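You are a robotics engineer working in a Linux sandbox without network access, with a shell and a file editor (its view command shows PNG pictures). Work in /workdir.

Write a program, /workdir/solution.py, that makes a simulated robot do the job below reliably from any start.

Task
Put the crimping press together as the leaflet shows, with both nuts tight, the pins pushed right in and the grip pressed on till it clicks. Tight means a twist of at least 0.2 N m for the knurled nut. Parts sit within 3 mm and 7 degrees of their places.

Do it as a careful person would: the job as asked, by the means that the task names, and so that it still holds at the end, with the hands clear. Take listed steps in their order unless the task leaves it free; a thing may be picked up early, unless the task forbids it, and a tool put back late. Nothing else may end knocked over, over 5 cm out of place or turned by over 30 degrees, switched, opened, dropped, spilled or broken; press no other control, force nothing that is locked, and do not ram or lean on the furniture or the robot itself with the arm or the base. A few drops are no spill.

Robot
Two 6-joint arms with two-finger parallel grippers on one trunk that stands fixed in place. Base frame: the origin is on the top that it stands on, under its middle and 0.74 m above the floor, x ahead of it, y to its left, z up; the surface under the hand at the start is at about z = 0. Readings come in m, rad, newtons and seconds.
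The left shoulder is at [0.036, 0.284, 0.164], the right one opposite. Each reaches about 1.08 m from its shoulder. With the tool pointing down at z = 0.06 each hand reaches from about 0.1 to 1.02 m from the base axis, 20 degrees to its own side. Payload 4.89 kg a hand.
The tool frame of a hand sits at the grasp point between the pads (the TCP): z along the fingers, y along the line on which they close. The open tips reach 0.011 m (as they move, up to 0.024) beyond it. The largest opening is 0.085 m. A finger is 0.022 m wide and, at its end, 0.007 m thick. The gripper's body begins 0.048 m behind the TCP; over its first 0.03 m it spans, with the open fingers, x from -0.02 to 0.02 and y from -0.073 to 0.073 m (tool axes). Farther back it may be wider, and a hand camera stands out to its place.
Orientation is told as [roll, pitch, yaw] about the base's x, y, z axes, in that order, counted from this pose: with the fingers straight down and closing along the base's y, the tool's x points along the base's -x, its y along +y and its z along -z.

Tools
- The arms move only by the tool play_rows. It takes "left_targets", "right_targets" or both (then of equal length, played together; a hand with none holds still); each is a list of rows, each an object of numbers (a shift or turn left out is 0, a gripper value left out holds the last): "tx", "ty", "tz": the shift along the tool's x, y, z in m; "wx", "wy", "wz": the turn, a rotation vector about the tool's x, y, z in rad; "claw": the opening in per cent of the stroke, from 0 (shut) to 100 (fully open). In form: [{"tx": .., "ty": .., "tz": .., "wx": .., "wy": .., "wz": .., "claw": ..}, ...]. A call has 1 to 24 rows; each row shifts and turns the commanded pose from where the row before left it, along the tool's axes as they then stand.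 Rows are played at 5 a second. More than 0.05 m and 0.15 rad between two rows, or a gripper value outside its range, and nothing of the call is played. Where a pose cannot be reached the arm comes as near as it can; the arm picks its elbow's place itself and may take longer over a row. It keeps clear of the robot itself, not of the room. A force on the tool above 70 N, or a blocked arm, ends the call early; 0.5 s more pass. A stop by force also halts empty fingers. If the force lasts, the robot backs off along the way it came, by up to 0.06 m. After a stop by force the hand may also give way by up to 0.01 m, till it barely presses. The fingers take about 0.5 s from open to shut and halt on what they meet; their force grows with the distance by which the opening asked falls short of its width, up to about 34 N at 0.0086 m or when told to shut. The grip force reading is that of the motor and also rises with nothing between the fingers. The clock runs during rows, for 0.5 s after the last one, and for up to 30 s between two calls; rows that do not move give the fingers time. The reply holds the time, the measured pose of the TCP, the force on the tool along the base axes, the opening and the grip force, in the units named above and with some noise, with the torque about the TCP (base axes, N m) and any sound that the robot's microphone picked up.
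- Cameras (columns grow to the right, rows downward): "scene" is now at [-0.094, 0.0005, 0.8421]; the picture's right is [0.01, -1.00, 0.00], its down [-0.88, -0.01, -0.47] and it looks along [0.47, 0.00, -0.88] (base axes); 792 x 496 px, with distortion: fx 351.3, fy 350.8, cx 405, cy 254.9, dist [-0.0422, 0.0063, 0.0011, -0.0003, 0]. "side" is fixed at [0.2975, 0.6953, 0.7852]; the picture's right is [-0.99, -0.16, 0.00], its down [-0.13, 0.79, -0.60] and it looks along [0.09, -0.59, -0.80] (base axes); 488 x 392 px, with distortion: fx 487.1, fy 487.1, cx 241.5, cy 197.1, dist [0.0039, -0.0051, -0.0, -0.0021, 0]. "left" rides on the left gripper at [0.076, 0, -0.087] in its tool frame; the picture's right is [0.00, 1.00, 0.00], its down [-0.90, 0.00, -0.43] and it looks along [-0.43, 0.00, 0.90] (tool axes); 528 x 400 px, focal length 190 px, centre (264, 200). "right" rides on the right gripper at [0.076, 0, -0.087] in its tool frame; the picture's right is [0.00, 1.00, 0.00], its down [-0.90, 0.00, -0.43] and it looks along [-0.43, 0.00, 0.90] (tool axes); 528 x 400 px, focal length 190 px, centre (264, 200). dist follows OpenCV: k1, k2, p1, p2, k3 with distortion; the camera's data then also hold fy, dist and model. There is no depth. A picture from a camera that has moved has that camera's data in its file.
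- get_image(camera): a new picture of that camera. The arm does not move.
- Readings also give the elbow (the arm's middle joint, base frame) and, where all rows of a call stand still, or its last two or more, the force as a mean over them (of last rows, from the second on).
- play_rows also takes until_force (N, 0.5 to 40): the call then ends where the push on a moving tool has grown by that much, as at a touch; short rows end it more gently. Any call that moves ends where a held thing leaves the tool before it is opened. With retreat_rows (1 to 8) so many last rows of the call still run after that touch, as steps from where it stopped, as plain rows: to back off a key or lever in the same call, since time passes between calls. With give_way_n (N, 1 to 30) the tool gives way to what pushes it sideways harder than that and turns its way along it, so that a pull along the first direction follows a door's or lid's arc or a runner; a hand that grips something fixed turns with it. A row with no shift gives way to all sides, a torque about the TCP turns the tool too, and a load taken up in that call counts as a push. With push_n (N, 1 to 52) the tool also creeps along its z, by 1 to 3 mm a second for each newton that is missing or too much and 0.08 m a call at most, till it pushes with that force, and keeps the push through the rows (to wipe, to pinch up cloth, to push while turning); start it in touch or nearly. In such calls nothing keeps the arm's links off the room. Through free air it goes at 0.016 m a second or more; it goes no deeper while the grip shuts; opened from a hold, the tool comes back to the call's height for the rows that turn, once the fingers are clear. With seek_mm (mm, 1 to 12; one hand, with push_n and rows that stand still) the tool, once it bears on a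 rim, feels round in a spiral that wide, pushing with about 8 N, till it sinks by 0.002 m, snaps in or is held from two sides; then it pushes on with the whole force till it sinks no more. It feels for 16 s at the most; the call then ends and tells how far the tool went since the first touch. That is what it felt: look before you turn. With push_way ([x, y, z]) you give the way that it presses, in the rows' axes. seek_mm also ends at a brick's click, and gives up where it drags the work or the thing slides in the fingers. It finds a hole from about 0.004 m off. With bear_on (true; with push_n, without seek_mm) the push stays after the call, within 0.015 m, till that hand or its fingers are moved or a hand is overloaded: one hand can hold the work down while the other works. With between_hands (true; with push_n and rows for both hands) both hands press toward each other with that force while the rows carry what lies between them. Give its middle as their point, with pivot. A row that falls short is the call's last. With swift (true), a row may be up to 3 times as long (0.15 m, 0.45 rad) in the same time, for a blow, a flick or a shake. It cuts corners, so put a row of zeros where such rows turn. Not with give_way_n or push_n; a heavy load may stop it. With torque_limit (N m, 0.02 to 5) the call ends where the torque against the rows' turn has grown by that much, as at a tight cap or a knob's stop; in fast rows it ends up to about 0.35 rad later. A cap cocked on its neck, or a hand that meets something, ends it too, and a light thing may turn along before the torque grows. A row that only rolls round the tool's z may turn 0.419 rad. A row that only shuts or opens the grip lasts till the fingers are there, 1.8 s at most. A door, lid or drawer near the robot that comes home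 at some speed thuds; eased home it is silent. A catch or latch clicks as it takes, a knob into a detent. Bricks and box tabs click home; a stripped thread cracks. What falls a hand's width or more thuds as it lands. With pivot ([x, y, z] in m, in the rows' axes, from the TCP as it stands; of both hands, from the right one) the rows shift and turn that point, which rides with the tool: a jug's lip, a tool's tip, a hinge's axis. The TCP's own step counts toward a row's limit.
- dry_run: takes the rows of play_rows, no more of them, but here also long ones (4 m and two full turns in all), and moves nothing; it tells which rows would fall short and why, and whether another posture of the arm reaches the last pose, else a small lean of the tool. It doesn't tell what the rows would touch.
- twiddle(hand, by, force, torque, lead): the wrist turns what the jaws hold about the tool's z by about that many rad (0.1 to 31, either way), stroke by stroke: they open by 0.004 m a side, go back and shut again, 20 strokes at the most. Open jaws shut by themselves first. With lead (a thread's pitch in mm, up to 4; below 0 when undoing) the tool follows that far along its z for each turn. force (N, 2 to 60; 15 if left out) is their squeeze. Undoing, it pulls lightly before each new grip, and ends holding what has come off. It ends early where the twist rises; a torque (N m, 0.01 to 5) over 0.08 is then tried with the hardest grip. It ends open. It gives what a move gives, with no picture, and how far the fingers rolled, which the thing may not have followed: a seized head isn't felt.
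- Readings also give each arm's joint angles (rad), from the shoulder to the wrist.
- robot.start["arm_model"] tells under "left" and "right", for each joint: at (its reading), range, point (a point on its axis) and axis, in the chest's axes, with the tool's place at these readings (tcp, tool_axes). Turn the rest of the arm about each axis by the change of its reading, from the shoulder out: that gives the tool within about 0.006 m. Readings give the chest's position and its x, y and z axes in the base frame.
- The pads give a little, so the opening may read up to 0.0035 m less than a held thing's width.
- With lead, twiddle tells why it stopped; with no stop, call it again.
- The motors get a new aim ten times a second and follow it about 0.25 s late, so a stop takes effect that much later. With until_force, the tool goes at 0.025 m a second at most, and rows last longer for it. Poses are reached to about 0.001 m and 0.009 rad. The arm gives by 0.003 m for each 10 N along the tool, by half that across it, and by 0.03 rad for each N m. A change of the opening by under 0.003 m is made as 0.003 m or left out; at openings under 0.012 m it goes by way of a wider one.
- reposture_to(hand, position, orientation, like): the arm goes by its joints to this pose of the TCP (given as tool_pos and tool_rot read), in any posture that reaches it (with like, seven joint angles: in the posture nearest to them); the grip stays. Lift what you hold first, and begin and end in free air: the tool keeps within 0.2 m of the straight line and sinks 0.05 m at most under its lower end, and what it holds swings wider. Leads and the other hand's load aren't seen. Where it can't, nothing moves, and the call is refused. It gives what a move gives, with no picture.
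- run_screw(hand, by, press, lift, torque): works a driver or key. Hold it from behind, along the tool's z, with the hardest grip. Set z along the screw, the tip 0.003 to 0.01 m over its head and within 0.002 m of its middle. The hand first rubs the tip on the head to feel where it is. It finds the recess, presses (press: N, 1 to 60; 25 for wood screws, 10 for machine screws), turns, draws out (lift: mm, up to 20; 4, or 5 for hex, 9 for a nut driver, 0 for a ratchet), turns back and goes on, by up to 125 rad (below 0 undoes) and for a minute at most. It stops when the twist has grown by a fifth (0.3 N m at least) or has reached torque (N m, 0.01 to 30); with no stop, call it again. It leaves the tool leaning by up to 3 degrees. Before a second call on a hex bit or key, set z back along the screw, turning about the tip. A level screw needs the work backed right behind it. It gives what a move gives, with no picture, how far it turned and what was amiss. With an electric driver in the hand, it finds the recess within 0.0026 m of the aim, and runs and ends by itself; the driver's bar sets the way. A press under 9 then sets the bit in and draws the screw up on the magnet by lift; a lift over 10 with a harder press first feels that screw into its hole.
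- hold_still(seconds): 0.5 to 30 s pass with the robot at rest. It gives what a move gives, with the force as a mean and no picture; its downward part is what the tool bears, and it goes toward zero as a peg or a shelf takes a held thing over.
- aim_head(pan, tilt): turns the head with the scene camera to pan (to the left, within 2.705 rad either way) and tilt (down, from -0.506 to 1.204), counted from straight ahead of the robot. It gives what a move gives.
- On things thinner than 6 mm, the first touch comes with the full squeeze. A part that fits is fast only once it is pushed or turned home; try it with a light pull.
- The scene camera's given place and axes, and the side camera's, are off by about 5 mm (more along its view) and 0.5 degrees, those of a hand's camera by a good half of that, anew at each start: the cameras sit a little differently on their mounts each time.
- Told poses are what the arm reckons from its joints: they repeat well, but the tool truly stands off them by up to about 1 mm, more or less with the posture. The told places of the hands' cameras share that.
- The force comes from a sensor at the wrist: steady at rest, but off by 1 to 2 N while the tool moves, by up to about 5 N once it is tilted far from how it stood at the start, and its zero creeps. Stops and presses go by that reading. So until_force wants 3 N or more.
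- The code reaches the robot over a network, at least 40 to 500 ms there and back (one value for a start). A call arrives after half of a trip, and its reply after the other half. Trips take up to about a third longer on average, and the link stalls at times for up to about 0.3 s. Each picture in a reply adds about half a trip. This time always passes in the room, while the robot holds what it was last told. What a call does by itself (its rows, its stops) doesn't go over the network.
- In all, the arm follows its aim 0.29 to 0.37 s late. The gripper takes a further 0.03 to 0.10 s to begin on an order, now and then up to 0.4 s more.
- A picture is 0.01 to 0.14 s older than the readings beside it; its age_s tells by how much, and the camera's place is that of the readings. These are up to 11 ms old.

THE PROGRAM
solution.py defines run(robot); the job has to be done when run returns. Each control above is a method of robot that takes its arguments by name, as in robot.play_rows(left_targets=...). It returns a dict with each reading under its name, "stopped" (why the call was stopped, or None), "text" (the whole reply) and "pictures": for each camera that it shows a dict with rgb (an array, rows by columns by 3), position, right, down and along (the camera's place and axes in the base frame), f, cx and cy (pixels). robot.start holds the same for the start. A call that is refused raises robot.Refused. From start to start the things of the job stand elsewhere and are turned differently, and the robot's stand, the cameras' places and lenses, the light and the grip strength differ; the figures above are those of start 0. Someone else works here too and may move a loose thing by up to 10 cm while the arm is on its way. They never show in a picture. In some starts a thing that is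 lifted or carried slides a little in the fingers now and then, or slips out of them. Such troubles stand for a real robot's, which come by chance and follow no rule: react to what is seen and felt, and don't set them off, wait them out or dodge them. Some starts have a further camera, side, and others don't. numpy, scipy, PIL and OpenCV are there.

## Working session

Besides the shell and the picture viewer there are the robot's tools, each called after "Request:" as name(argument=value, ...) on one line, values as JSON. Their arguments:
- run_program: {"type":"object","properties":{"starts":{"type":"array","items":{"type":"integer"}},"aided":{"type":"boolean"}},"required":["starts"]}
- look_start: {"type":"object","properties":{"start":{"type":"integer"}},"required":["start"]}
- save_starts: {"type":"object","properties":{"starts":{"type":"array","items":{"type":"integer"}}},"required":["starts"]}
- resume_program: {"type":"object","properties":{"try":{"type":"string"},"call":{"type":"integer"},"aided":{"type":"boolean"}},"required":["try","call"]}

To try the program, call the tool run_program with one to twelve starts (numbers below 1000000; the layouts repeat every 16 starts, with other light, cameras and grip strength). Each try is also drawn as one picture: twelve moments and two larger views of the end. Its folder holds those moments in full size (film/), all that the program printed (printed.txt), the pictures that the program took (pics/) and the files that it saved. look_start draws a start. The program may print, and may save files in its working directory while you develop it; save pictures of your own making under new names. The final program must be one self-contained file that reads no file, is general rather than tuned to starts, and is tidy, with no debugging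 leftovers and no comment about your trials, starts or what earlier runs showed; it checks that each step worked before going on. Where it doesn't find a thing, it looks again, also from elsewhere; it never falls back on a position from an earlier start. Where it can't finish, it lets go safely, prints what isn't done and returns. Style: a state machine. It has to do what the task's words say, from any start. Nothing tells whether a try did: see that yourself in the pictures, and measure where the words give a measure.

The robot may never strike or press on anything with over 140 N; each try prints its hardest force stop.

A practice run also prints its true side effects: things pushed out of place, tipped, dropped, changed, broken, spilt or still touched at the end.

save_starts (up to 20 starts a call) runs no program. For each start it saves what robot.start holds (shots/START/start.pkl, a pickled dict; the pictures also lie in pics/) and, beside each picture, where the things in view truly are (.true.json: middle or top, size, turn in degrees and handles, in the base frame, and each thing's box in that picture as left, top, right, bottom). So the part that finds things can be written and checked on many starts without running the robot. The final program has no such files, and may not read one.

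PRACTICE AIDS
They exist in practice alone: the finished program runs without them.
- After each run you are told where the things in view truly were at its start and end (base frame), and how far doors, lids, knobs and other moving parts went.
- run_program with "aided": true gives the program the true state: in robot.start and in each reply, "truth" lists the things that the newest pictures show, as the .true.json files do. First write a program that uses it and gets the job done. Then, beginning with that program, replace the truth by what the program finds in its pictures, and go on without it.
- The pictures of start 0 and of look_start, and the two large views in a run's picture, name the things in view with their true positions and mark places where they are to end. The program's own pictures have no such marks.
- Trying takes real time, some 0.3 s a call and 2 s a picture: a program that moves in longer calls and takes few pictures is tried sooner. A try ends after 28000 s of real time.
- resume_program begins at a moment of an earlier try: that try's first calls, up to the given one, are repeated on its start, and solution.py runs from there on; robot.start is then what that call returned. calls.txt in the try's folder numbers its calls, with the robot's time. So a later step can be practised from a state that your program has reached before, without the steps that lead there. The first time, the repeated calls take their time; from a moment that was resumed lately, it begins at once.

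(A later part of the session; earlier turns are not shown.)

```bash
cd /workdir && wc -l src/* && cat src/40_world.py && cat src/55_find.py
```

```text
   100 src/00_head.py
   116 src/10_shape.py
   123 src/20_kit.py
    82 src/25_steps.py
   133 src/30_hand.py
   102 src/40_world.py
   237 src/50_picture.py
   233 src/55_find.py
   283 src/60_arm.py
   189 src/65_plan.py
   165 src/70_watch.py
   143 src/75_fit.py
   309 src/80_job.py
  2215 total


# ---------------------------------------------------------------- what stands where

class Thing:
    """One part, with its pose as last seen."""

    def __init__(self, kind, T, flat=True):
        self.kind, self.shape, self.pose, self.flat = kind, kind.shape, T, flat
        self.fitted, self.way_out = False, None

    @property
    def centre(self):
        return apply(self.pose, self.shape.middle)

    @property
    def marks(self):
        """Some points on its surface."""
        return apply(self.pose, self.shape.skin[::len(self.shape.skin) // 30, :3])


class World:
    """The press frame, and the parts that are in no hand."""

    def __init__(self, frame, feet):
        self.frame, self.feet = frame, feet
        self.things, self.in_hand, self.refuted = [], [], []

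    def lacks(self, kind):
        return kind.count - sum(t.kind is kind for t in self.things + self.in_hand)

    def loose(self, kinds=KINDS):
        return [t for t in self.things if t.kind in kinds and not t.fitted]

    def forget(self, thing):
        """A part is not where it was thought to be."""
        self.things.remove(thing)
        self.refuted.append(thing)

    def least_share(self, kind, T):
        """How well a part has to show in a pose to be believed; better where it has been sought in vain."""
        return kind.plain if any(t.kind is kind and distance(t.pose, T) < 25 for t in self.refuted) else kind.sure

    def bodies(self, skip=()):
        fixtures = [(shape, self.frame) for shape in (BASE, BOARD, HOLDERS, ROOM, TABLE) if shape not in skip]
        return fixtures + [(t.shape, t.pose) for t in self.things if t not in skip]

    def gap(self, balls, skip=(), least=30.0):
        """How near the balls come to anything, up to least."""
        columns = np.ascontiguousarray(balls.T)
        low, high = (columns[:3] - columns[3]).min(1), (columns[:3] + columns[3]).max(1)
        for shape, T in self.bodies(skip):
            middle = T[:3, :3] @ shape.middle + T[:3, 3]
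            if np.maximum(low - middle, middle - high).max() < shape.radius + least:
                least = shape.gap(T, columns.T, least)
        return least

    def ledges(self):
        """The bodies on whose first piece a fallen part may come to lie."""
        return [(HOLDERS, self.frame)] + [(t.shape, t.pose) for t in self.things if t.fitted and t.kind in (RAM, HEAD)]

    def ground(self, points):
        """The height of the table, the board or the base under the points; for points above a ledge, of that."""
        heights = np.zeros(np.shape(points)[:-1])
        for k, (shape, T) in enumerate([(BOARD, self.frame), (BASE, self.frame)] + self.ledges()):
            low, high = shape.bounds[0] + (T[2, 3] - self.frame[2, 3]) * Z
            local = apply(inverse(self.frame), points)
            over = ((local > low) & (local < high))[..., :2].all(-1) & ((k < 2) | (local[..., 2] > high[2] - 3))
            heights = np.maximum(heights, over * high[2])
        return heights

    def is_open(self, points):
        """Which points lie over the table, and not under the robot or the leaflet."""
        x, y, _ = np.moveaxis(apply(inverse(self.frame), points), -1, 0)
        beside = np.min([np.linalg.norm((points - foot)[..., :2], axis=-1) for foot in self.feet], 0) > 80
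        return beside & (x < 400) & (abs(y) < 640) & ((x < 200) | (abs(y) > 215))

    def board_edge(self, point):
        """The outward direction of the board's nearest edge, and the distance from it."""
        local, (low, high) = apply(inverse(self.frame), point), BOARD.bounds[0]
        beyond = np.r_[(local - high)[:2], (low - local)[:2]]
        return self.frame[:3, :3] @ (X, Y, -X, -Y)[beyond.argmax()], abs(beyond.max())

    def dropped(self, shape, T):
        """The pose let down on to the ground."""
        skin = placed(T, shape.skin)[:, :3]
        return shift(z=(self.ground(skin) - skin[:, 2]).max()) @ T

    def settled(self, shape, T):
        """The pose let down on to the ground, and tipped till its middle lies lowest."""
        middle = pose(apply(T, shape.middle))
        for step in (12, 8, 6, 4, 3, 2, 1):
            tipped = [middle @ turn(by * DEG) @ inverse(middle) @ T for by in lattice(step / 2, step, step, 0)]
            T = min((self.dropped(shape, each) for each in tipped), key=lambda each: apply(each, shape.middle)[2])
            middle = pose(apply(T, shape.middle))
        return T

    def gap_to_rest(self, kind, T):
        """How far a part floats over the fixtures and the press (above 0) or is sunk in them; 0 in its holder."""
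        if any(distance(T, self.frame @ home) < 15 for home in kind.homes):
            return 0.0
        return self.gap(placed(T, kind.shape.skin), self.loose())


# ---------------------------------------------------------------- finding the kit and its parts

CELL, ALOFT = 3.0, 300.0
PLAN = np.stack(np.mgrid[-60:750:CELL, -660:660:CELL, :1], -1)[:, :, 0]


def bar_peaks(plan, length, width, yaws, count):
    """The places where a bar of that size fits a plan view best: (share of it filled, pose) pairs."""
    half = int(np.hypot(length, width) / 2 / CELL) + 5
    around = CELL * np.stack(np.mgrid[-half:half + 1, -half:half + 1, :1], -1)[:, :, 0]
    scores = []
    for yaw in yaws:
        x, y, _ = np.moveaxis(apply(turn(-yaw * Z), around), 2, 0)
        outside = np.maximum(abs(x) - length / 2, abs(y) - width / 2)
        inner, rim = outside < 0, (outside > 4) & (outside < 14)
        scores.append(cv2.filter2D(np.float32(plan), -1, inner / inner.sum() - 0.7 * rim / rim.sum(),
                                   borderType=cv2.BORDER_CONSTANT))
    best, peaks = np.max(scores, 0), []
    for _ in range(count):
        i, j = np.unravel_index(best.argmax(), best.shape)
        peaks.append((best[i, j], pose(PLAN[i, j]) @ turn(yaws[np.argmax([s[i, j] for s in scores])] * Z)))
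        cv2.circle(best, (int(j), int(i)), int(max(18, length / 3) / CELL), -1, -1)
    return peaks


def find_base(shot):
    """The press frame, to about a centimetre, from the green of the base in the head camera's picture; or None."""
    local = (PLAN + BASE_TOP * Z - 1000 * shot['position']) @ np.stack([shot['right'], shot['down'], shot['along']], 1)
    lens = np.array([[shot['f'], 0, shot['cx']], [0, shot.get('fy', shot['f']), shot['cy']], [0, 0, 1]])
    pixels = cv2.projectPoints(local.reshape(-1, 3), np.zeros(3), np.zeros(3), lens, shot.get('dist'))[0]
    green = sample(colour_cues(shot['rgb'])['green'], pixels.reshape(*PLAN.shape[:2], 2)) * (local[..., 2] > 0)
    share, T = bar_peaks(green, 104, 200, np.arange(-60, 61, 2) * DEG, 1)[0]
    return T @ shift(x=10) if share > 0.4 else None


def set_by_pads(pictures):
    """Shift a camera's mount till its hand's own finger pads show where they are; gives the sightings of the pads."""
    mount, shifts = pictures[0].mount, lattice(1.5, 9, 9, 12)
    fingers = Shape([pad(pictures[0].opening, s) for s in SIDES])

    def sightings(offset):
        estimate = Estimate(pose(offset), (1, 1, 1, 0.004, 0.004, 0.004))
        return [Sighting(p, fingers, estimate, None, p.tool) for p in pictures]

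    def fit(offset):
        seen = sightings(offset)
        adjust(seen, [seen[0].estimate], (2, 2))
        return agreement(seen)[0]

    support = sum(s.support(shifts) for s in sightings(0 * Z))
    mount.change(np.r_[-max(shifts[np.argsort(-support)[:16]], key=fit) @ mount.about[:3, :3], 0, 0, 0])
    return sightings(0 * Z)


def calibrate(frame, pictures):
    """Fit the press frame and the cameras' mounts to the base, the board and each hand's own finger pads."""
    mounts = list(dict.fromkeys(p.mount for p in pictures))
    pads = [sighting for mount in mounts for sighting in set_by_pads([p for p in pictures if p.mount is mount])]
    guesses, shifts = [frame @ turn(yaw * DEG * Z) for yaw in (-2, 0, 2)], lattice(2.5, 26, 26, 0)
    scores = np.array([sum(Sighting(p, BASE, Estimate(T)).support(shifts, every=5) for p in pictures) for T in guesses])
    k, j = np.unravel_index(scores.argmax(), scores.shape)
    base = Estimate(pose(shifts[j]) @ guesses[k], (10, 10, 0.3, 1e-3, 1e-3, 0.1))
    sightings = [Sighting(p, BASE, base) for p in pictures]
    board = [Sighting(p, BOARD, base, [(BASE, base.pose)], weight=0.3) for p in pictures]
    adjust(sightings + board + pads, [base] + mounts, (5, 4, 3, 2, 2))
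    return base.pose if agreement(sightings)[1] > 0.1 else None


class Guess(namedtuple('Guess', 'evidence share kind pose flat')):
    """A pose in which a part may lie; the share is its evidence for each pixel of its edges."""

    @property
    def centre(self):
        return apply(self.pose, self.kind.shape.middle)


FLAT, FREE = (5, 5, 0.4, 0.004, 0.004, 0.3), (5, 5, 4, 0.25, 0.25, 0.3)


def strongest(guesses):
    return max(guesses, key=lambda guess: guess.evidence)


def overlap(a, b):
    """Whether two parts, or guesses of them, take the same room."""
    inner = 0.75 * a.kind.shape.skin[::3] + 0.25 * np.r_[a.kind.shape.middle, 0]
    return b.kind.shape.gap(b.pose, placed(a.pose, inner), 1.0) < 0


def is_within(spot, guess):
    return np.linalg.norm(placed(guess.pose, guess.kind.shape.skin)[:, :2] - spot[:2], axis=1).min() < 7


class Finder:
    """Finds parts in a set of pictures."""

    def __init__(self, world, pictures):
        self.world, self.pictures = world, pictures
        for picture in pictures:
            picture.wood = [(BOARD, world.frame)]

    def views_of(self, centre, skip, count=4):
        """The nearest pictures that show a place, each with the bodies that may stand in the way."""
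        bodies = self.world.bodies([TABLE, BOARD, *skip])
        around, views = centre + lattice(8, 8, 8, 0), []
        for p in sorted(self.pictures, key=lambda p: np.linalg.norm(p.pose[:3, 3] - centre)):
            if len(views) < count and p.shows(around, bodies).mean() > 0.5:
                views.append(p)
        return views, bodies

    def spots(self, kind, count, level):
        """Where the pictures agree on something new of that kind's colour and size: on the ground, or on ledges below a level."""
        low, high = kind.shape.corners.min(0), kind.shape.corners.max(0)
        length = (high - low).max()
        ground = self.world.ground(PLAN + level * Z)
        backdrop = [TABLE, BOARD, BASE] + [HOLDERS, *(t for t in self.world.things if t.kind in (RAM, HEAD))] * (level > 0)
        heights = (8, 25, 46) if kind is PUNCH else (12,)
        votes, weights = np.zeros((2, len(heights)) + ground.shape)
        for p in self.pictures:
            known = p.cover(p.bodies + self.world.bodies(backdrop) + [(POSTS, self.world.frame)])
            open_ = 1 - np.float32(cv2.dilate(known, np.ones((5, 5), np.uint8)))
            cue = p.cues[kind.colour] * (1 - p.cover([(BASE, self.world.frame)]) if kind.colour in ('green', 'steel') else 1)
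            for k, height in enumerate(heights):
                local = apply(inverse(p.pose), PLAN + (ground + height)[..., None] * Z)
                pixels = p.project(local)
                weight = sample(open_, pixels) * (250 / np.linalg.norm(local, axis=2)) ** 3
                votes[k] += weight * sample(np.float32(cue), pixels)
                weights[k] += weight
        plans = votes / (weights + 0.12) * (ground > self.world.ground(PLAN) if level else self.world.is_open(PLAN))
        if length > 100:
            peaks = bar_peaks(plans[0], length, 30 if kind.colour != 'steel' else 14, np.arange(0, 180, 3) * DEG, 2)
        else:
            peaks = bar_peaks((np.mean(plans, 0) + np.max(plans, 0)) / 2, 22, 22, [0], count)
        return [shift(z=level) @ T for share, T in peaks if share > 0.1]

    def rest_poses(self, kind, spot, usual):
        """The usual, or the other, ways in which a part may lie over a spot: (pose, spread) pairs."""
        shape, centre = kind.shape, spot[:3, 3]
        outward, gap = self.world.board_edge(centre)
        found = []
        for k, (down, period) in enumerate(kind.downs):
            level = swing(down, -Z)
            if shape.radius > 60:
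                long_axis = heading(level[:3, :3] @ Y)
                yaws = heading(spot[:3, 0]) - long_axis + np.add.outer(np.arange(0, period, np.pi), [-0.04, 0, 0.04]).ravel()
            else:
                yaws = np.arange(0, period, 18 * DEG) if period else [0.0]
            leans = (0, 18, 36) if gap < 18 and k == 0 and shape.radius < 30 else (0,)
            for yaw, lean in itertools.product(yaws, leans):
                T = pose(centre) @ turn(cross(Z, outward) * lean * DEG) @ turn(yaw * Z) @ level @ pose(-shape.middle)
                if not usual and shape.radius > 60 and np.ptp(self.world.ground(apply(T, shape.corners))) > 15:
                    found.append((self.world.settled(shape, T), FREE))
                if usual != (k + lean == 0):
                    continue
                if lean or gap > 18:
                    found.append((self.world.dropped(shape, T), FREE if lean else FLAT))
                else:
                    found += [(shift(z=z - apply(T, shape.corners)[:, 2].min()) @ T, FLAT) for z in (0, BOARD_TOP)]
        return found

    def refine(self, kind, T, spread, views, bodies):
        estimate = Estimate(T, spread, pose(apply(T, kind.shape.middle)))
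        sightings = [Sighting(p, kind.shape, estimate, bodies) for p in views]
        adjust(sightings, [estimate], (3, 2) if spread is FLAT else (5, 3, 3, 2))
        evidence, share = agreement(sightings, kind.colour)
        trust = (1 - 0.1 * (spread is FREE)) * (1 - 0.1 * np.clip(abs(self.world.gap_to_rest(kind, estimate.pose)) - 1.5, 0, 6))
        return Guess(evidence * trust, share * trust, kind, estimate.pose, spread is FLAT)

    def identify(self, kind, guesses, views, span, tries=3):
        """The best pose for a kind among guesses that lie close together."""
        shifts, ranked = lattice(max(2, span / 6), span, span, 0), []
        for T, spread in guesses:
            support = sum(Sighting(p, kind.shape, Estimate(T), None).support(shifts, kind.colour, 3) for p in views[0][:3])
            ranked.append((-support.max(), len(ranked), pose(shifts[support.argmax()]) @ T, spread))
        return strongest(self.refine(kind, T, spread, *views) for _, _, T, spread in sorted(ranked)[:tries])

    def examine(self, kinds, spot, skip=()):
        """For each kind, its best pose at a spot.  Other ways to lie are tried where the usual one fits badly."""
        views = self.views_of(np.r_[spot[:2, 3], self.world.ground(spot[:3, 3]) + 14], skip)
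        if not views[0]:
            return []
        found = {}
        for usual in (True, False):
            for kind in kinds:
                guess = self.identify(kind, self.rest_poses(kind, spot, usual), views, kind.leeway, 2 if usual else 4)
                found[kind] = strongest([guess, found.get(kind, guess)])
            best = strongest(found.values())
            found[best.kind] = strongest([best, self.refine(best.kind, best.pose, FREE, *views)])
            if best.share > 0.55 and found[best.kind] is best:
                break
        return list(found.values())

    def at_home(self, kind, skip=()):
        """The best pose for a part in its holder, where it may also have tipped."""
        homes = [self.world.frame @ home for home in kind.homes]
        views = (self.views_of(apply(homes[0], kind.shape.middle) + 10 * Z, [HOLDERS, *skip])[0],
                 self.world.bodies([TABLE, BOARD, *skip]))
        return strongest(self.refine(kind, home, FREE if k else FLAT, *views) for k, home in enumerate(homes))

    def search(self, kinds):
        """Add the parts of these kinds that the world lacks and that the pictures show."""
        world = self.world
        for kind in [k for k in kinds if k.homes and world.lacks(k)]:
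            guess = self.at_home(kind)
            if guess.share > world.least_share(kind, guess.pose):
                world.things.append(Thing(kind, guess.pose, guess.flat))
        for level, group in itertools.product((0, ALOFT), SEARCH_ORDER):
            wanted = [k for k in group if k in kinds and world.lacks(k)]
            if not wanted:
                continue
            places = []
            for spot in self.spots(wanted[0], sum(map(world.lacks, wanted)) + (6 if PUNCH in wanted else 2), level):
                if not any(is_within(spot[:3, 3], g) for place in places for g in place if g.share > 0.45):
                    places.append(self.examine(wanted, spot))
                if sum(strongest(place).share > 0.45 for place in places if place) >= sum(map(world.lacks, wanted)):
                    break
            self.assign(wanted, [place for place in places if place and (not level or strongest(place).share > 0.3)])

    def assign(self, kinds, places):
        """Give each lacking part the place that makes the best whole."""
        world, apart = self.world, []
        for place in sorted(places, key=lambda place: -strongest(place).evidence):
            if not any(overlap(strongest(place), strongest(other)) for other in apart):
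                apart.append(place)
        slots = [k for k, kind in enumerate(kinds) for _ in range(world.lacks(kind))]
        worth = np.array([[max(place[k].share, 0) * (place[k].evidence / max(strongest(place).evidence, 1)) for k in slots]
                          for place in apart]).reshape(-1, len(slots))
        for i, j in zip(*linear_sum_assignment(worth, maximize=True)):
            guess = apart[i][slots[j]]
            if guess.share > world.least_share(guess.kind, guess.pose) and not any(overlap(guess, thing) for thing in world.things):
                world.things.append(Thing(guess.kind, guess.pose, guess.flat))
```

```bash
cd /workdir && cat src/80_job.py
```

```text
# ---------------------------------------------------------------- the job, as a state machine

PATIENCE, SURVEYS, TRIES = 14, 4, 3
GLANCES = [(0.0, 1.1), (0.4, 1.0), (-0.4, 1.0), (0.0, 0.8)]


class State(enum.Enum):
    (FIND_BASE, SURVEY, CHOOSE, APPROACH, PICK, ALIGN, INSERT, RELEASE, CHECK, SECURE,
     RECOVER, SLIPPED, BACK_OUT, REPLAN, SEARCH, FINISH, DONE) = range(17)


class Job:
    """Each state is a method that does its part and names the next state."""

    def __init__(self, robot):
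        self.rig = Rig(robot)
        self.world = self.rig.world = World(np.eye(4), [arm.linkage.foot for arm in self.rig.arms])
        self.planner = Planner(self.rig)
        self.watch = Watch(self.rig, self.planner)
        self.todo, self.rounds, self.base_is_known = list(LEAFLET), 0, False
        self.arm = self.rig.arms[0]
        self.thing = self.step = self.grasp = self.delivery = self.fitting = self.spot = None
        self.is_released = self.is_secured = False
        self.setbacks = self.surveys = self.tries = 0

    def run(self, state=State.FIND_BASE):
        while state is not State.DONE and self.setbacks < PATIENCE + 12:
            try:
                state = getattr(self, state.name.lower())()
            except (Trouble, ValueError) as trouble:
                print(f'{state.name}: {trouble}')
                self.setbacks += 1
                state = State.RECOVER
        print('not done: ' + ', '.join(step.kind.name for step in self.todo) if self.todo else 'the press is assembled')

    # ------------------------------------------------------------ finding

    def find_base(self):
        shot = self.rig.robot.start['pictures']['scene']
        if self.setbacks:
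            pan, tilt = GLANCES[self.setbacks - 1]
            self.rig.call('aim_head', pan=pan, tilt=tilt)
            shot = self.rig.call('get_image', camera='scene')['pictures']['scene']
        frame = find_base(shot)
        if frame is None:
            raise Trouble('the base of the press is not in sight')
        self.world.frame = frame
        return State.SURVEY

    def survey(self):
        self.rounds, self.surveys = self.rounds + 1, self.surveys + self.base_is_known
        for arm in self.rig.arms:
            if arm.opening < STROKE - 3:
                arm.park()
                arm.set_opening(STROKE)
        pictures = self.watch.survey(self.rounds - 1)
        if not self.base_is_known:
            frame = calibrate(self.world.frame, pictures)
            if frame is None:
                raise Trouble('the base of the press is not where it seemed to be')
            self.world.frame, self.base_is_known = frame, True
        self.watch.update(pictures)
        note('survey', self.world.frame[:3, 3], 'lacks', [k.name for k in KINDS if self.world.lacks(k)])
        return State.CHOOSE

    def search(self):
        """Look round the spot where a part was last known."""
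        self.setbacks += 1
        arm = min(self.rig.arms, key=lambda arm: np.linalg.norm(arm.linkage.foot - self.spot) - 100 * (arm is self.arm))
        marks = self.spot * (1, 1, 0) + lattice(20, 40, 40, 0)
        marks[:, 2] = self.world.ground(marks) + 15
        self.watch.update(self.watch.look_round(arm, marks, 3, ranges=(220, 280)))
        note('search', self.spot, 'lacks', [k.name for k in KINDS if self.world.lacks(k)])
        return State.CHOOSE

    # ------------------------------------------------------------ one step of the leaflet

    def choose(self):
        if not self.todo or self.setbacks > PATIENCE:
            return State.FINISH
        step, self.is_released, self.is_secured, self.tries = self.todo[0], False, False, 0
        things = sorted(self.world.loose([step.kind]), key=lambda t: distance(t.pose, self.world.frame @ step.place))
        if self.world.lacks(step.kind) and self.surveys < (1 if things else SURVEYS):
            return State.SURVEY
        if not things:
            print(f'the {step.kind.name} is not to be found')
            return State.FINISH
        for self.thing, self.step, ceiling in self.planner.options(things, step, far=self.setbacks > 0):
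            self.grasp = self.planner.grasp(self.thing, self.step, ceiling=ceiling)
            if self.grasp:
                self.arm, self.delivery = self.grasp.arm, self.grasp.delivery
                return State.APPROACH
        self.rig.lift_bars()
        self.spot = self.thing.centre
        print(f'there is no way to take the {step.kind.name} as it seems to lie')
        self.world.forget(self.thing)
        return State.SEARCH

    def approach(self):
        """Go over the part and see just how it lies; from two sides unless it plainly lies flat."""
        arm, thing = self.arm, self.thing
        hover, pictures = self.grasp.pick @ shift(z=-BACK_OFF), []
        arm.other.park()
        if thing.way_out is not None:
            arm.travel(hover, self.grasp.opening)
            return State.PICK
        if not thing.flat or thing.kind is PIVOT_PIN or self.setbacks:
            pictures += self.watch.look_at(arm, thing.marks, [(hover @ CAMERA)[:3, 3]], skip=[thing], near=hover)
        arm.travel(hover, self.grasp.opening, rest=2)
        pictures.append(self.watch.look(arm))
        guess = self.watch.refit(thing, pictures)
        note('refit', len(pictures), round(guess.evidence), round(guess.share, 2), guess.centre - thing.centre, round(angle(guess.pose[:3, 2], thing.pose[:3, 2]) / DEG, 1), guess.flat)
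        if guess.share < (thing.kind.sure if self.setbacks else thing.kind.plain):
            print(f'the {thing.kind.name} is not where it was')
            self.spot = thing.centre
            if self.setbacks:
                self.world.forget(thing)
            return State.SEARCH
        change = guess.pose @ inverse(thing.pose)
        if thing.kind.round:
            change = pose(guess.centre) @ swing(thing.pose[:3, 2], guess.pose[:3, 2]) @ pose(-thing.centre)
        thing.pose, thing.flat = change @ thing.pose, thing.flat and guess.flat
        grasp = self.grasp._replace(pick=change @ self.grasp.pick)
        if twist(change, np.eye(4)) > 4 * DEG or not self.planner.pick_cost(thing, grasp.hold, grasp.pick):
            grasp = self.planner.grasp(thing, self.step, [arm])
            if not grasp:
                self.setbacks += 1
                return State.CHOOSE
        self.grasp, self.delivery = grasp, grasp.delivery
        if distance(arm.aim, grasp.pick @ shift(z=-BACK_OFF)) > 12 or twist(arm.aim, grasp.pick) > 4 * DEG:
            arm.travel(grasp.pick @ shift(z=-BACK_OFF), grasp.opening)
        return State.PICK

    def pick(self):
        arm, thing, hold, pick = self.arm, self.thing, self.grasp.hold, self.grasp.pick
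        arm.move(pick @ shift(z=-BACK_OFF + 14), opening=self.grasp.opening)
        if arm.feel(pick, 4.0, 5.0) > 2:
            raise Trouble(f'the fingers met something over the {thing.kind.name}')
        arm.set_opening(0)
        note('grip', round(arm.opening, 1), hold.width, off(pick, arm.pose), arm.read('wrist_force'), arm.read('grasp_force'))
        if abs(arm.opening - hold.width) > 2.5:
            raise Trouble(f'the fingers missed the {thing.kind.name}')
        seen = inverse(arm.pose) @ pick
        arm.take(thing, shift(seen[0, 3], 0, seen[2, 3]) @ turn(turn_of(seen) * Y) @ inverse(hold.tool))
        self.world.things.remove(thing)
        if arm.feel(pose(35 * Z if thing.way_out is None else thing.way_out) @ arm.aim, 20.0, 5.0) > 5:
            self.world.things.append(arm.let_go())
            raise Trouble(f'the {thing.kind.name} does not come free')
        return State.ALIGN

    def align(self):
        """Carry the part to the start of its way, and measure how it stands to the press."""
        arm, step, frame = self.arm, self.step, self.world.frame
        arm.travel(shift(z=4) @ Fitting(arm, step, frame, self.delivery).start, rest=2)
        if not isinstance(step, Rest):
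            frame, held_at = self.watch.measure_hold(arm, self.tries > 0 or not self.thing.flat)
            has_slid = distance(held_at, arm.held_at) > 3.5 or twist(held_at, arm.held_at) > 4 * DEG
            arm.held_at = held_at
            if has_slid:
                print(f'the {step.kind.name} has slid in the fingers')
                delivery = self.planner.delivery(arm, step, arm.hold)
                if not delivery:
                    return State.REPLAN
                self.delivery = delivery
        fitting = Fitting(arm, step, frame, self.delivery._replace(place=frame @ inverse(self.world.frame) @ self.delivery.place))
        if twist(arm.aim, fitting.start) > 2 * DEG:
            arm.travel(fitting.start, rest=1)
        else:
            arm.move(fitting.start, rest=1)
        self.fitting, self.spot = fitting, (fitting.goal @ arm.held_at)[:3, 3]
        return State.INSERT

    def insert(self):
        self.rig.heard = ''
        self.fitting.put()
        self.is_secured = not self.step.slack
        self.spot = (self.fitting.goal @ self.arm.held_at)[:3, 3]
        return State.RELEASE

    def release(self):
        """Open the fingers and draw the hand back; the part is taken to be in its place till it is looked at."""
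        arm, thing = self.arm, self.arm.let_go()
        thing.pose, thing.flat, thing.way_out = self.delivery.place, True, None
        self.fitting, self.is_released = None, self.step is self.todo[0]
        self.world.things += [thing] * self.is_released
        arm.set_opening(arm.held_width + LET_GO)
        arm.move(arm.aim @ shift(z=-45), 12, rest=2)
        return State.CHECK if self.is_released else State.SEARCH

    def check(self):
        """See whether the part is in its place; from more sides where the first look leaves a doubt."""
        thing, step, arm = self.thing, self.step, self.arm
        pictures = [self.watch.look(arm)]
        allowed = 4.0 + step.slack * (not self.is_secured)
        short, share = self.watch.check(thing, step, pictures)
        if share < thing.kind.sure or short > allowed or self.setbacks and not self.is_secured:
            pictures += self.watch.look_round(arm, thing.marks, 2, skip=[thing])
            short, share = self.watch.check(thing, step, pictures)
        if share < thing.kind.sure * (0.3 if self.is_secured else 1):
            print(f'the {step.kind.name} is not in its place')
            self.world.things.remove(thing)
            self.is_released = False
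            return State.SEARCH
        if short > allowed or not (self.is_secured or step.drop or step.slack):
            print(f'the {step.kind.name} has to be put in anew')
            way = self.world.frame[:3, :3] @ step.way
            thing.pose = pose(-short * way) @ thing.pose
            thing.way_out = (short - step.run - HOVER * (step.kind is not DIE)) * way
            self.setbacks += 1
            return State.CHOOSE
        if step.slack and not self.is_secured:
            return State.SECURE
        print(f'the {step.kind.name} is in')
        thing.fitted = True
        self.rig.lift_bars()
        self.todo.pop(0)
        self.setbacks = self.surveys = 0
        return State.CHOOSE

    def secure(self):
        if self.step.kind is NUT:
            screw_down(self.arm, self.spot)
        else:
            press_on(self.arm, self.spot, self.world.frame[:3, :3] @ self.step.way)
        self.is_secured = True
        self.arm.move(self.arm.aim @ shift(z=-45), 12, rest=2)
        return State.CHECK

    # ------------------------------------------------------------ when something goes wrong

    def recover(self):
        """Sort out what the hand holds after a trouble, and get it clear."""
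        arm = self.arm
        if not self.base_is_known:
            return State.FIND_BASE if self.setbacks <= len(GLANCES) else State.FINISH
        if self.setbacks > PATIENCE + 8:
            return State.FINISH
        if arm.has_slipped:
            return State.SLIPPED
        if arm.held:
            return State.BACK_OUT if self.fitting else State.REPLAN
        if self.grasp and arm.opening < self.grasp.opening:
            arm.set_opening(self.grasp.opening)
        for each in self.rig.arms:
            each.come_clear()
        if self.is_released and not self.thing.fitted:
            return State.CHECK
        if self.grasp is None or self.thing.fitted:
            return State.CHOOSE
        if self.setbacks > 2:
            arm.barred.append(self.grasp.pick)
        self.spot = self.thing.centre
        return State.SEARCH

    def slipped(self):
        """The part has left the fingers, or is barely held.  Over its place it may have fallen into it."""
        arm, place = self.arm, self.delivery.place[:3, 3]
        self.rig.call('hold_still', seconds=1.0)
        last = apply(arm.pose @ arm.held_at, arm.held.shape.middle)
        if self.fitting or np.linalg.norm((last - place)[:2]) < 25 and arm.opening < 2.5:
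            self.spot = self.spot if self.fitting else place
            return State.RELEASE
        if arm.opening > 2.5:
            arm.held_width = arm.opening
            return State.REPLAN
        arm.let_go()
        arm.set_opening(self.grasp.opening)
        self.spot = last
        return State.SEARCH

    def back_out(self):
        if not self.fitting.back_out():
            return State.RELEASE
        self.fitting, self.tries = None, self.tries + 1
        return State.ALIGN if self.tries < TRIES else State.REPLAN

    def replan(self):
        """Find another way to bring the held part to its place, else set it down."""
        arm, step = self.arm, self.todo[0]
        self.tries += 1
        arm.barred += [self.delivery.place @ inverse(arm.held_at)] * (self.tries > 1)
        self.thing.pose = arm.pose @ arm.held_at
        for step in [step] * (self.tries < TRIES) + self.planner.rests(self.thing, step):
            delivery = self.planner.delivery(arm, step, arm.hold)
            if delivery:
                self.step, self.delivery = step, delivery
                return State.ALIGN
        self.rig.lift_bars()
        self.step, self.tries = self.todo[0], 0
        raise Trouble(f'there is no place for the {self.thing.kind.name}')

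    def finish(self):
        """Put down what is still held, and take the hands away."""
        for arm in self.rig.arms:
            if arm.held:
                arm.let_go()
                arm.feel(shift(z=-250) @ arm.aim, 4.0, 5.0)
                arm.set_opening(arm.opening + LET_GO)
                arm.move(arm.aim @ shift(z=-45), 12)
        for arm in self.rig.arms if self.base_is_known else ():
            arm.come_clear()
            arm.park()
        return State.DONE


def run(robot):
    Job(robot).run()
```

```bash
cd /workdir && cat dev/mk.py dev/hook.py dev/lib.py; cat src/70_watch.py
```

```text
#!/usr/bin/env python3
"""mk.py [run_dir done] [stop=N] [extra.py]: build solution.py with the dev hook; prints the call to resume from."""
import sys,glob,pickle,base64,ast
a=sys.argv[1:]; s=''.join(open(f).read() for f in sorted(glob.glob('/workdir/src/*.py')))+open('/workdir/dev/hook.py').read()
for x in [x for x in a if x.startswith('stop=')]: s=s.replace('STOP_AT = 99','STOP_AT = '+x[5:]); a.remove(x)
for x in [x for x in a if x.startswith('skip=')]: s=s.replace('SKIP = []','SKIP = ['+x[5:]+']'); a.remove(x)
for x in [x for x in a if x.endswith('.py')]: s+='\n'+open(x).read(); a.remove(x)
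if a:
    d=glob.glob(f'/workdir/runs/{a[0]}*')[0]; snaps=[k for k in pickle.load(open(d+'/dev.pkl','rb'))['snaps'] if k['done']==int(a[1])]
    k=snaps[int(a[2]) if len(a)>2 else 0]
    s=s.replace('RESUME = None','RESUME = '+repr(base64.b64encode(pickle.dumps(k)).decode())); print(d,'call',k['calls'])
ast.parse(s); open('/workdir/solution.py','w').write(s); print(s.count('\n'),'lines')


# ---- dev hook
import pickle, time, base64, traceback
np.set_printoptions(precision=2, suppress=True, linewidth=250)
RESUME = None
STOP_AT = 99
SKIP = []
_job = None
_notes = []
import builtins
def print(*a):
    _notes.append(' '.join(map(str, a)))
    if not _notes[-1].endswith(' is in'): builtins.print(f'[{_job.rig.calls}]', *a)
def note(*a): _notes.append(f'  [{_job.rig.calls} {_job.rig.reading["clock"]:.0f}s] ' + ' '.join(map(str, a)))
def off(A, B):
    D = inverse(A) @ B
    return f'<{D[:3, 3]} {(turn_of(D) * 1000).round().astype(int)}>'
def snapshot(job):
    kk = {k: i for i, k in enumerate(KINDS)}
    return dict(frame=job.world.frame, things=[(kk[t.kind], t.pose, t.flat, t.fitted) for t in job.world.things],
                mounts=[a.mount.pose for a in job.rig.arms], done=LEAFLET.index(job.todo[0]) if job.todo else 17, rounds=job.rounds,
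                held=[(kk[a.held.kind], a.held_at) if a.held else None for a in job.rig.arms],
                aims=[a.aim for a in job.rig.arms], calls=job.rig.calls, model=job.model)
_call, _look, _choose = Rig.call, Arm.look, Job.choose
_log, _looks, _snaps = [], [], []
def call(self, name, **kw):
    self.calls += 1
    t = time.time()
    r = _call(self, name, **kw)
    _log.append((self.calls, name, {k: v for k, v in kw.items() if 'targets' not in k}, r['text'], self.reading['clock'], time.time() - t))
    if r.get('truth') is not None and name == 'get_image': self.truth = r['truth']
    return r
def look(self):
    p = _look(self)
    tr = getattr(self.rig, 'truth', None)
    _looks.append(dict(side=self.side, tool=p.tool, opening=p.opening, state=getattr(_job, 'now', None), truth=tr, target=_job.thing and KINDS.index(_job.thing.kind), poses=[a.pose for a in self.rig.arms], openings=[a.opening for a in self.rig.arms], **snapshot(_job)))
    if tr and self.held:
        try:
            T = p.tool @ self.held_at; c = apply(T, self.held.shape.middle)
            t = min((t for t in (tr['things'] if isinstance(tr, dict) else tr) if t['name'] == self.held.kind.name), key=lambda t: np.linalg.norm(1000 * np.array(t['centre']) - c))
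            note('TRUE held', (1000 * np.array(t['centre']) - c) @ p.tool[:3, :3], 'tilt', t['tilt'], round(angle(T[:3, 2], Z) / DEG, 1))
        except Exception: pass
    return p
def choose(self):
    _snaps.append(snapshot(self))
    if self.todo and LEAFLET.index(self.todo[0]) >= STOP_AT: return State.DONE
    s = _choose(self)
    if s is State.APPROACH:
        g = self.grasp
        note('==', self.thing.kind.name, 'REST' * isinstance(self.step, Rest), g.arm.side, f'cost {g.cost:.1f} hold {g.hold.cost:.1f} lean {lean_of(g.pick) / DEG:.0f}->{lean_of(g.delivery.place @ g.hold.tool) / DEG:.0f} short {g.delivery.short}', self.thing.centre.round())
    return s
Rig.call, Arm.look, Job.choose, Rig.calls = call, look, choose, 0
def _tag(name):
    f = getattr(Job, name)
    def g(self):
        self.now = name
        return f(self)
    setattr(Job, name, g)
for _s in State:
    if hasattr(Job, _s.name.lower()): _tag(_s.name.lower())
_run = Job.run
def run(robot):
    global _job
    t0, state = time.time(), State.FIND_BASE
    snap = pickle.loads(base64.b64decode(RESUME)) if RESUME and robot.start['clock'] > 5 else None
    if snap: robot.start.update(snap['model'])
    job = _job = Job(robot)
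    job.model = {k: robot.start[k] for k in ('arm_model', 'chest position')}
    if snap:
        job.world.frame, job.rounds, job.rig.calls, state = snap['frame'], snap['rounds'], snap['calls'], State.CHOOSE
        for k, T, flat, fitted in snap['things']:
            job.world.things.append(Thing(KINDS[k], T, flat)); job.world.things[-1].fitted = fitted
        for a, m, aim in zip(job.rig.arms, snap['mounts'], snap['aims']): a.mount.pose, a.aim = m, aim
        job.todo, job.base_is_known = job.todo[snap['done']:], True
    if not snap: job.todo = [s for s in job.todo if s.kind not in SKIP]
    try: _run(job, state)
    except Exception: traceback.print_exc(); print(traceback.format_exc()[-1500:])
    pickle.dump(dict(looks=_looks, snaps=_snaps, log=_log), open('dev.pkl', 'wb'))
    open('notes.txt', 'w').write('\n'.join(_notes))
    print('clock', job.rig.reading['clock'], 'real', round(time.time() - t0), 'cpu', round(time.process_time()))
import glob,pickle,sys,os,time,json
for _f in sorted(glob.glob('/workdir/src/*.py')): exec(compile(open(_f).read(),_f,'exec'))
sys.path.insert(0,'/workdir/tmp')
from vw import tile
def start(s): return pickle.load(open(f'/workdir/shots/{s}/start.pkl','rb'))
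def survey(s):
    d=pickle.load(open(glob.glob(f'/workdir/runs/00[56]_start{s}/survey.pkl')[0],'rb'))
    mounts={k:Estimate(CAMERA,(3,3,3,.006,.006,.006)) for k in('left','right')}
    pics=[Picture(v['shot'],v['tool'],mounts[v['side']],v['opening']) for v in d['views']]
    for p,v in zip(pics,d['views']): p.name=v['side']+v['name']; p.shot=v['shot']; p.read=v['tool']
    return d['frame'],pics,mounts
def truth(s):
    seen={}
    for f in glob.glob(f'/workdir/shots/{s}/pics/*.true.json'):
        for t in json.load(open(f))['things']: seen[(t['name'],tuple(t['centre']))]=t
    return [(n,np.array(c)*1000,t) for (n,c),t in sorted(seen.items())]
def show(p,centre,k=4,w=200,h=200,items=(),label='',img=None):
    c=p.pixels(np.array([centre],float))[0]
    M=np.array([[-k,0,k*c[0]+w/2],[0,-k,k*c[1]+h/2]])
    im=cv2.warpAffine(np.ascontiguousarray(p.rgb[:,:,::-1] if img is None else img),M,(w,h),flags=cv2.INTER_CUBIC); im=(255*(im/255.)**0.8).astype(np.uint8)
    for shape,T in items:
        u=Sighting(p,shape,Estimate(T),None).edges()[1]
        for a in u@M[:,:2].T+M[:,2]:
            if abs(a).max()<5000: cv2.circle(im,tuple(np.round(a*4).astype(int)),3,(255,0,255),-1,cv2.LINE_AA,2)
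    cv2.putText(im,label,(3,12),0,0.42,(0,0,255),1)
    return im
np.set_printoptions(precision=2,suppress=True,linewidth=200)
def calibrated(s):
    F,pics,m=survey(s); f=f'/workdir/tmp/cal{s}.pkl'
    if not os.path.exists(f): G=calibrate(F,pics); pickle.dump((G,{k:v.pose for k,v in m.items()}),open(f,'wb'))
    G,mm=pickle.load(open(f,'rb'))
    for k in m: m[k].pose=mm[k]
    return G,pics
def bestviews(pics,c,n,bodies=()):
    ok=[p for p in pics if p.shows(np.array([c],float),bodies)[0]]
    return sorted(ok,key=lambda p:np.linalg.norm(p.pose[:3,3]-c))[:n]
def closeup(name,side,s=2,d='runs/003_start2'):
    shot=pickle.load(open(f'/workdir/{d}/v_{name}.pkl','rb'))
    G,mm=pickle.load(open(f'/workdir/tmp/cal{s}.pkl','rb'))
    axes=Rotation.from_matrix(np.stack([shot['right'],shot['down'],shot['along']],1)).as_matrix()
    tool=pose(1000*shot['position'],axes)@inverse(CAMERA)@shift(-0.28,0.48,0)
    p=Picture(shot,tool,Estimate(mm[side]),85); p.wood=[(BOARD,G)]; p.name=name; return p
def found(s):
    K={k.name:k for k in KINDS}
    return [Thing(K[n],T) for n,T in pickle.load(open(f'/workdir/tmp/found{s}.pkl','rb'))[0]]
class FakeRobot:
    Refused=RuntimeError
    def __init__(s,i): s.start=start(i)
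FEET=[np.array(v,float) for v in([60,420,0],[60,-420,0],[-15,0,0])]
def note(*a): print('   ',*a)
def off(A,B):
    D=inverse(A)@B
    return f'<{D[:3,3]} {(turn_of(D)*1000).round().astype(int)}>'
class Rec:
    """One recorded look: picture, world, held part."""
    def __init__(s,d,l):
        s.d,s.l,s.call,s.state,s.side,s.done=d,l,l['calls'],l['state'],l['side'],l['done']; s.i=['left','right'].index(s.side)
        s.held=l['held'][s.i]; s.name=f"{os.path.basename(d)[:3]}s{d.split('start')[1]}c{s.call}"
    def world(s):
        w=World(s.l['frame'],FEET)
        for k,T,flat,fitted in s.l['things']: w.things.append(Thing(KINDS[k],T,flat)); w.things[-1].fitted=fitted
        return w
    def picture(s):
        f=s.l['file']
        shot=dict(rgb=cv2.imread(f+'.png')[:,:,::-1].copy(),**{k:s.l[k] for k in('f','cx','cy')}) if 'f' in s.l else None
        if shot is None:
            j=json.load(open(f+'.json')); shot=dict(rgb=cv2.imread(f+'.png')[:,:,::-1].copy(),f=j['f'],cx=j['cx'],cy=j['cy'])
        p=Picture(shot,s.l['tool'],Estimate(s.l['mounts'][s.i],(3,3,3,.006,.006,.006)),s.l['opening']); p.wood=[(BOARD,s.l['frame'])]; p.name=s.name
        return p
    def rig(s):
        import types
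        rig=Rig(FakeRobot(8)); rig.world=s.world; rig.reading=dict(rig.reading)
        for a,T,o,h,m in zip(rig.arms,s.l['poses'],s.l['openings'],s.l['held'],s.l['mounts']):
            e=Rotation.from_matrix((T@inverse(hanging()))[:3,:3]).as_euler('xyz')
            rig.reading.update({a.side+'_tool_pos':T[:3,3]/1000,a.side+'_tool_rot':e,a.side+'_opening':o/1000}); a.aim=T; a.mount.pose=m
            if h: a.take(Thing(KINDS[h[0]],np.eye(4)),h[1])
        return rig
    @property
    def arm(s): return s.rig.arms[s.i]
    @property
    def watch(s): return Watch(s.rig,Planner(s.rig))
def recs(pat,state=None):
    out=[]
    for d in sorted(glob.glob(f'/workdir/runs/{pat}' if 'start' in pat else f'/workdir/runs/{pat}*')):
        if not os.path.exists(d+'/dev.pkl'): continue
        ls=pickle.load(open(d+'/dev.pkl','rb'))['looks']
        fs=sorted((f[:-4] for f in glob.glob(d+'/pics/*.png') if f.endswith(('_left.png','_right.png'))),key=lambda f:int(os.path.basename(f).split('_')[0]))
        for l,f in zip(ls,fs[-len(ls):]):
            assert f.endswith(l['side']); l['file']=f
        out+=[Rec(d,l) for l in ls if state in(None,l['state'])]
    return out
def calls(pat): return pickle.load(open(glob.glob(f'/workdir/runs/{pat}')[0]+'/dev.pkl','rb'))['log']
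class KinRobot(FakeRobot):
    """Follows rows exactly; no contacts.  hook(name,kw) may give a dict of overrides."""
    def __init__(s,i,width=0):
        super().__init__(i); s.r=dict(s.start); s.width=width; s.n=0; s.hook=lambda n,k:{}; s.time=0
        s.T={k:pose(1000*np.array(s.r[k+'_tool_pos']))@hanging(*s.r[k+'_tool_rot'][::-1]) for k in('left','right')}
        s.L={k:Linkage(s.r['arm_model'][k],1000*np.array(s.r['chest position'])) for k in s.T}
    def put(s,k,T):
        s.T[k]=T; q=s.L[k].solve(T,False); j=list(s.r[k+'_joint angles']); last=j[-1]*s.L[k].spin_sign
        j[-1]=(last+wrap(q[5]-last))*s.L[k].spin_sign; assert abs(j[-1])<3.06,'joint 6'
        s.r.update({k+'_tool_pos':T[:3,3]/1000,k+'_tool_rot':Rotation.from_matrix((T@inverse(hanging()))[:3,:3]).as_euler('xyz'),k+'_joint angles':j})
    def play_rows(s,**kw):
        s.r=dict(s.r,text='',stopped=None); s.n+=1
        for k in s.T:
            rows=kw.get(k+'_targets',[]); assert len(rows)<=24; s.time+=len(rows)*0.2+0.5*bool(rows)
            for w in rows:
                d=np.array([w[a] for a in('tx','ty','tz')])*1000; v=np.array([w[a] for a in('wx','wy','wz')])
                assert np.linalg.norm(d)<=50 and (np.linalg.norm(v)<=0.15 or np.linalg.norm(v[:2])<1e-4 and abs(v[2])<0.419),w
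                s.put(k,s.T[k]@pose(d)@turn(v))
                if 'claw' in w: s.r[k+'_opening']=max(w['claw']*STROKE/100,s.width)/1000
        s.r.update(s.hook('play_rows',kw)); return s.r
    def twiddle(s,**kw): return dict(s.r,text='torque asked')
def wrap(a): return (a + np.pi) % (2 * np.pi) - np.pi


# ---------------------------------------------------------------- watching the work

# Places of the left camera in the press frame, with the tool's yaw and pitch in degrees; the right ones mirror them.
SURVEY = [(170, 300, 290, 0, 0), (20, 330, 290, 0, 10), (-100, 250, 290, 0, 25), (-20, 90, 290, 0, 20),
          (90, 110, 290, 0, 0), (-10, 70, 270, -90, 0), (-90, 0, 220, 0, -10)]
WIDER_SURVEY = [(-110, 140, 240, -40, 30), (-60, 300, 230, 0, 35), (40, 470, 250, 30, 15), (200, 450, 240, 0, 10),
                (230, 290, 230, -20, 15), (110, 200, 230, 0, 0), (130, 110, 260, -90, 10), (-50, 170, 250, -90, 0)]
LOCAL = (1.2, 1.2, 0.01, 1e-4, 1e-4, 0.003)
GRIPPED, SLID = (0.3, 0.1, 0.05, 0.003, 0.003, 0.003), (3, 0.2, 3, 0.02, 0.1, 0.02)


class Watch:
    """Takes pictures and keeps the world in step with them."""

    def __init__(self, rig, planner):
        self.rig, self.world, self.planner = rig, rig.world, planner

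    def look(self, arm):
        picture = arm.look()
        picture.wood = [(BOARD, self.world.frame)]
        return picture

    def look_from(self, arm, poses):
        """A list with the picture from the first of the tool poses to which there is a way; else an empty one."""
        for T in itertools.islice((T for T in poses if arm.hand_gap(T, arm.opening) > 14), 6):
            way = arm.route(arm.aim, T, arm.opening)
            if way:
                with contextlib.suppress(OutOfReach):
                    arm.follow(way, rest=2)
                    return [self.look(arm)]
        return []

    def look_at(self, arm, marks, eyes, ranges=(160, 200, 260), skip=(), near=None):
        """As look_from, for a view of some points from another side than that of the eyes."""
        bodies = self.world.bodies([TABLE, BOARD, *skip]) + arm.other.screen
        return self.look_from(arm, self.planner.views(arm, marks, eyes, arm.aim if near is None else near, ranges, bodies))

    def look_round(self, arm, marks, count, **more):
        """Pictures of some points from several sides; by the other arm where this one finds no view."""
        pictures = []
        for looker in (arm, arm.other):
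            for _ in range(0 if pictures else count):
                looker.other.park()
                pictures += self.look_at(looker, marks, [p.eye for p in pictures], **more)
        arm.other.park()
        return pictures

    def survey(self, round_):
        """Pictures of the whole work area; each round looks from other places."""
        pictures = []
        aside = turn(2.4 * round_ * Z)[:3, 0] * 45 * (round_ > 1)
        for arm, side in zip(self.rig.arms, SIDES):
            arm.other.park()
            for x, y, z, yaw, pitch in WIDER_SURVEY if round_ % 2 else SURVEY:
                eye = self.world.frame @ pose(aside + (x, side * y, z)) @ hanging(side * yaw * DEG, pitch * DEG)
                pictures += self.look_from(arm, [shift(z=up) @ eye @ pose(-CAMERA[:3, 3]) for up in (0, 50, 100)])
        return pictures

    def refit(self, thing, pictures):
        """The best guess of a loose thing's pose: near the one that it had, or that one end for end."""
        views = pictures, self.world.bodies([TABLE, BOARD, thing])
        finder = Finder(self.world, pictures)
        guesses = [finder.identify(thing.kind, [(thing.pose, spread)], views, span, 1)
                   for spread in ([FLAT, FREE] if len(pictures) > 1 else [FLAT]) for span in (0, 8)]
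        if any(distance(thing.pose, self.world.frame @ home) < 25 for home in thing.kind.homes):
            guesses.append(finder.at_home(thing.kind, [thing]))
        best = max(guesses, key=lambda g: g.evidence * (1 - min(np.linalg.norm(g.centre - thing.centre) / 25, 0.2)))
        reversals = thing.kind.reversals if len(pictures) > 1 else []
        return strongest([best] + [finder.identify(thing.kind, [(best.pose @ R, FREE)], views, 4, 1) for R in reversals])

    def update(self, pictures):
        """Forget the loose things that are no longer where they were, and find those that are lacking."""
        finder = Finder(self.world, pictures)
        for thing in self.world.loose():
            views = [p for p in finder.views_of(thing.centre + 4 * Z, [thing])[0] if np.linalg.norm(p.eye - thing.centre) < 330]
            if views:
                guess = self.refit(thing, views)
                if guess.share < thing.kind.sure / 2 or np.linalg.norm(guess.centre - thing.centre) > 4:
                    note('gone', thing.kind.name, thing.centre, round(guess.share, 2), guess.centre)
                    self.world.things.remove(thing)
        finder.search(KINDS)

    def local_frame(self, picture, focus, others=()):
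        """The press frame, set right across the line of sight to a place: free of the errors of the arm."""
        world = self.world
        frame = Estimate(world.frame, LOCAL, pose(focus) @ swing(Z, focus - picture.eye))
        members = [(BASE, world.frame, BASE)] + [(t.shape, t.pose, t) for t in world.things if t.fitted]
        sightings = [Sighting(picture, shape, frame, world.bodies([TABLE, BOARD, key]) + list(others), offset=inverse(world.frame) @ T)
                     for shape, T, key in members]
        adjust(sightings, [frame], (3, 2, 2))
        note('frame', round(agreement(sightings)[1], 2), apply(frame.pose @ inverse(world.frame), focus) - focus, turn_of(frame.pose @ inverse(world.frame)) * 1000)
        return frame.pose

    def hold_fits(self, arm, pictures, tools):
        """The held part's pose in the tool frame as it was gripped and as it may have slid, each with its evidence.

        The tools are the holding hand's pose as each picture has it.
        """
        kind, pinch = arm.held.kind, shift(z=tip_reach(arm.opening) - 6)
        bodies = self.world.bodies([TABLE, BOARD])

        def sightings(T, spread=None):
            estimate = Estimate(T, spread, pinch)
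            return [Sighting(p, kind.shape, estimate, bodies + (arm.screen if k else []), tool)
                    for k, (p, tool) in enumerate(zip(pictures, tools))]

        def fit(T, spread):
            seen = sightings(T, spread)
            adjust(seen, [seen[0].estimate], (3, 2, 2))
            return Guess(*agreement(seen, kind.colour), kind, seen[0].estimate.pose, False)

        shifts, starts = lattice(1.2, 12, 0, 12), []
        for tilt in np.arange(-30, 31, 3) * DEG:
            T = pinch @ turn(tilt * Y) @ inverse(pinch) @ arm.held_at
            support = sum(s.support(shifts, kind.colour, 2) for s in sightings(T))
            starts.append((support.max(), pose(shifts[support.argmax()]) @ T))
        best = sorted(starts, key=lambda start: start[0])[-2:]
        return fit(arm.held_at, GRIPPED), strongest(fit(T, SLID) for T in [arm.held_at] + [T for _, T in best])

    def measure_hold(self, arm, doubt):
        """Look at the held part and the press, with the other arm too where the part seems to have slid.

        Gives the press frame and the part's pose in the tool frame.
        """
        picture, part = self.look(arm), (arm.held.shape, arm.pose @ arm.held_at)
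        centre = apply(part[1], arm.held.shape.middle)
        frame = self.local_frame(picture, centre, [part])
        firm, slid = self.hold_fits(arm, [picture], [picture.tool])
        corners = arm.held.shape.corners
        drift = np.linalg.norm(picture.pixels(apply(picture.tool @ slid.pose, corners)) - picture.pixels(apply(part[1], corners)), axis=1)
        note('in hand', round(firm.evidence), round(slid.evidence), round(firm.share, 2), round(slid.share, 2), 'drift', round(drift.mean(), 1), off(arm.held_at, slid.pose))
        if not doubt and (drift.mean() < 1.2 or slid.evidence < 1.5 * firm.evidence + 8):
            return frame, firm.pose
        for witness in self.look_at(arm.other, Thing(arm.held.kind, part[1]).marks, [picture.eye], (190, 230, 280)):
            tool = self.local_frame(witness, centre, [part] + arm.screen) @ inverse(frame) @ picture.tool
            firm, slid = self.hold_fits(arm, [picture, witness], [picture.tool, tool])
            note('witness', round(firm.evidence), round(slid.evidence), round(firm.share, 2), round(slid.share, 2), off(arm.held_at, slid.pose))
        arm.other.park()
        if max(firm.share, slid.share) < arm.held.kind.sure:
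            raise Trouble(f'the {arm.held.kind.name} does not show in the hand')
        return frame, slid.pose if slid.evidence > firm.evidence + (0.1 if doubt else 0.3) * abs(firm.evidence) else firm.pose

    def check(self, thing, step, pictures):
        """How far short of its place a part is seen, and how well it shows there."""
        frames = [self.local_frame(picture, thing.centre) for picture in pictures]
        bodies, place = self.world.bodies([TABLE, BOARD, thing]), inverse(self.world.frame) @ thing.pose

        def sightings(back):
            T = pose(-back * step.way) @ place
            estimate = Estimate(T, (0.7, 0.7, 0.7, 0.01, 0.01, 0.01), shift(*T[:3, 3]))
            return [Sighting(p, thing.shape, estimate, bodies, frame) for p, frame in zip(pictures, frames)]

        def fit(back):
            seen = sightings(back)
            adjust(seen, [seen[0].estimate], (3, 2, 2))
            return *agreement(seen, thing.kind.colour), (place - seen[0].estimate.pose)[:3, 3] @ step.way

        backs = np.arange(-3, step.run + 1, 1.0)
        support = sum(s.support(-np.outer(backs, step.way), thing.kind.colour) for s in sightings(0))
        there, elsewhere = fit(0), fit(backs[support.argmax()])
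        note('check', np.round(there, 2), np.round(elsewhere, 2))
        _, share, short = elsewhere if elsewhere[0] > 1.25 * there[0] + 5 else there
        return short, share
```

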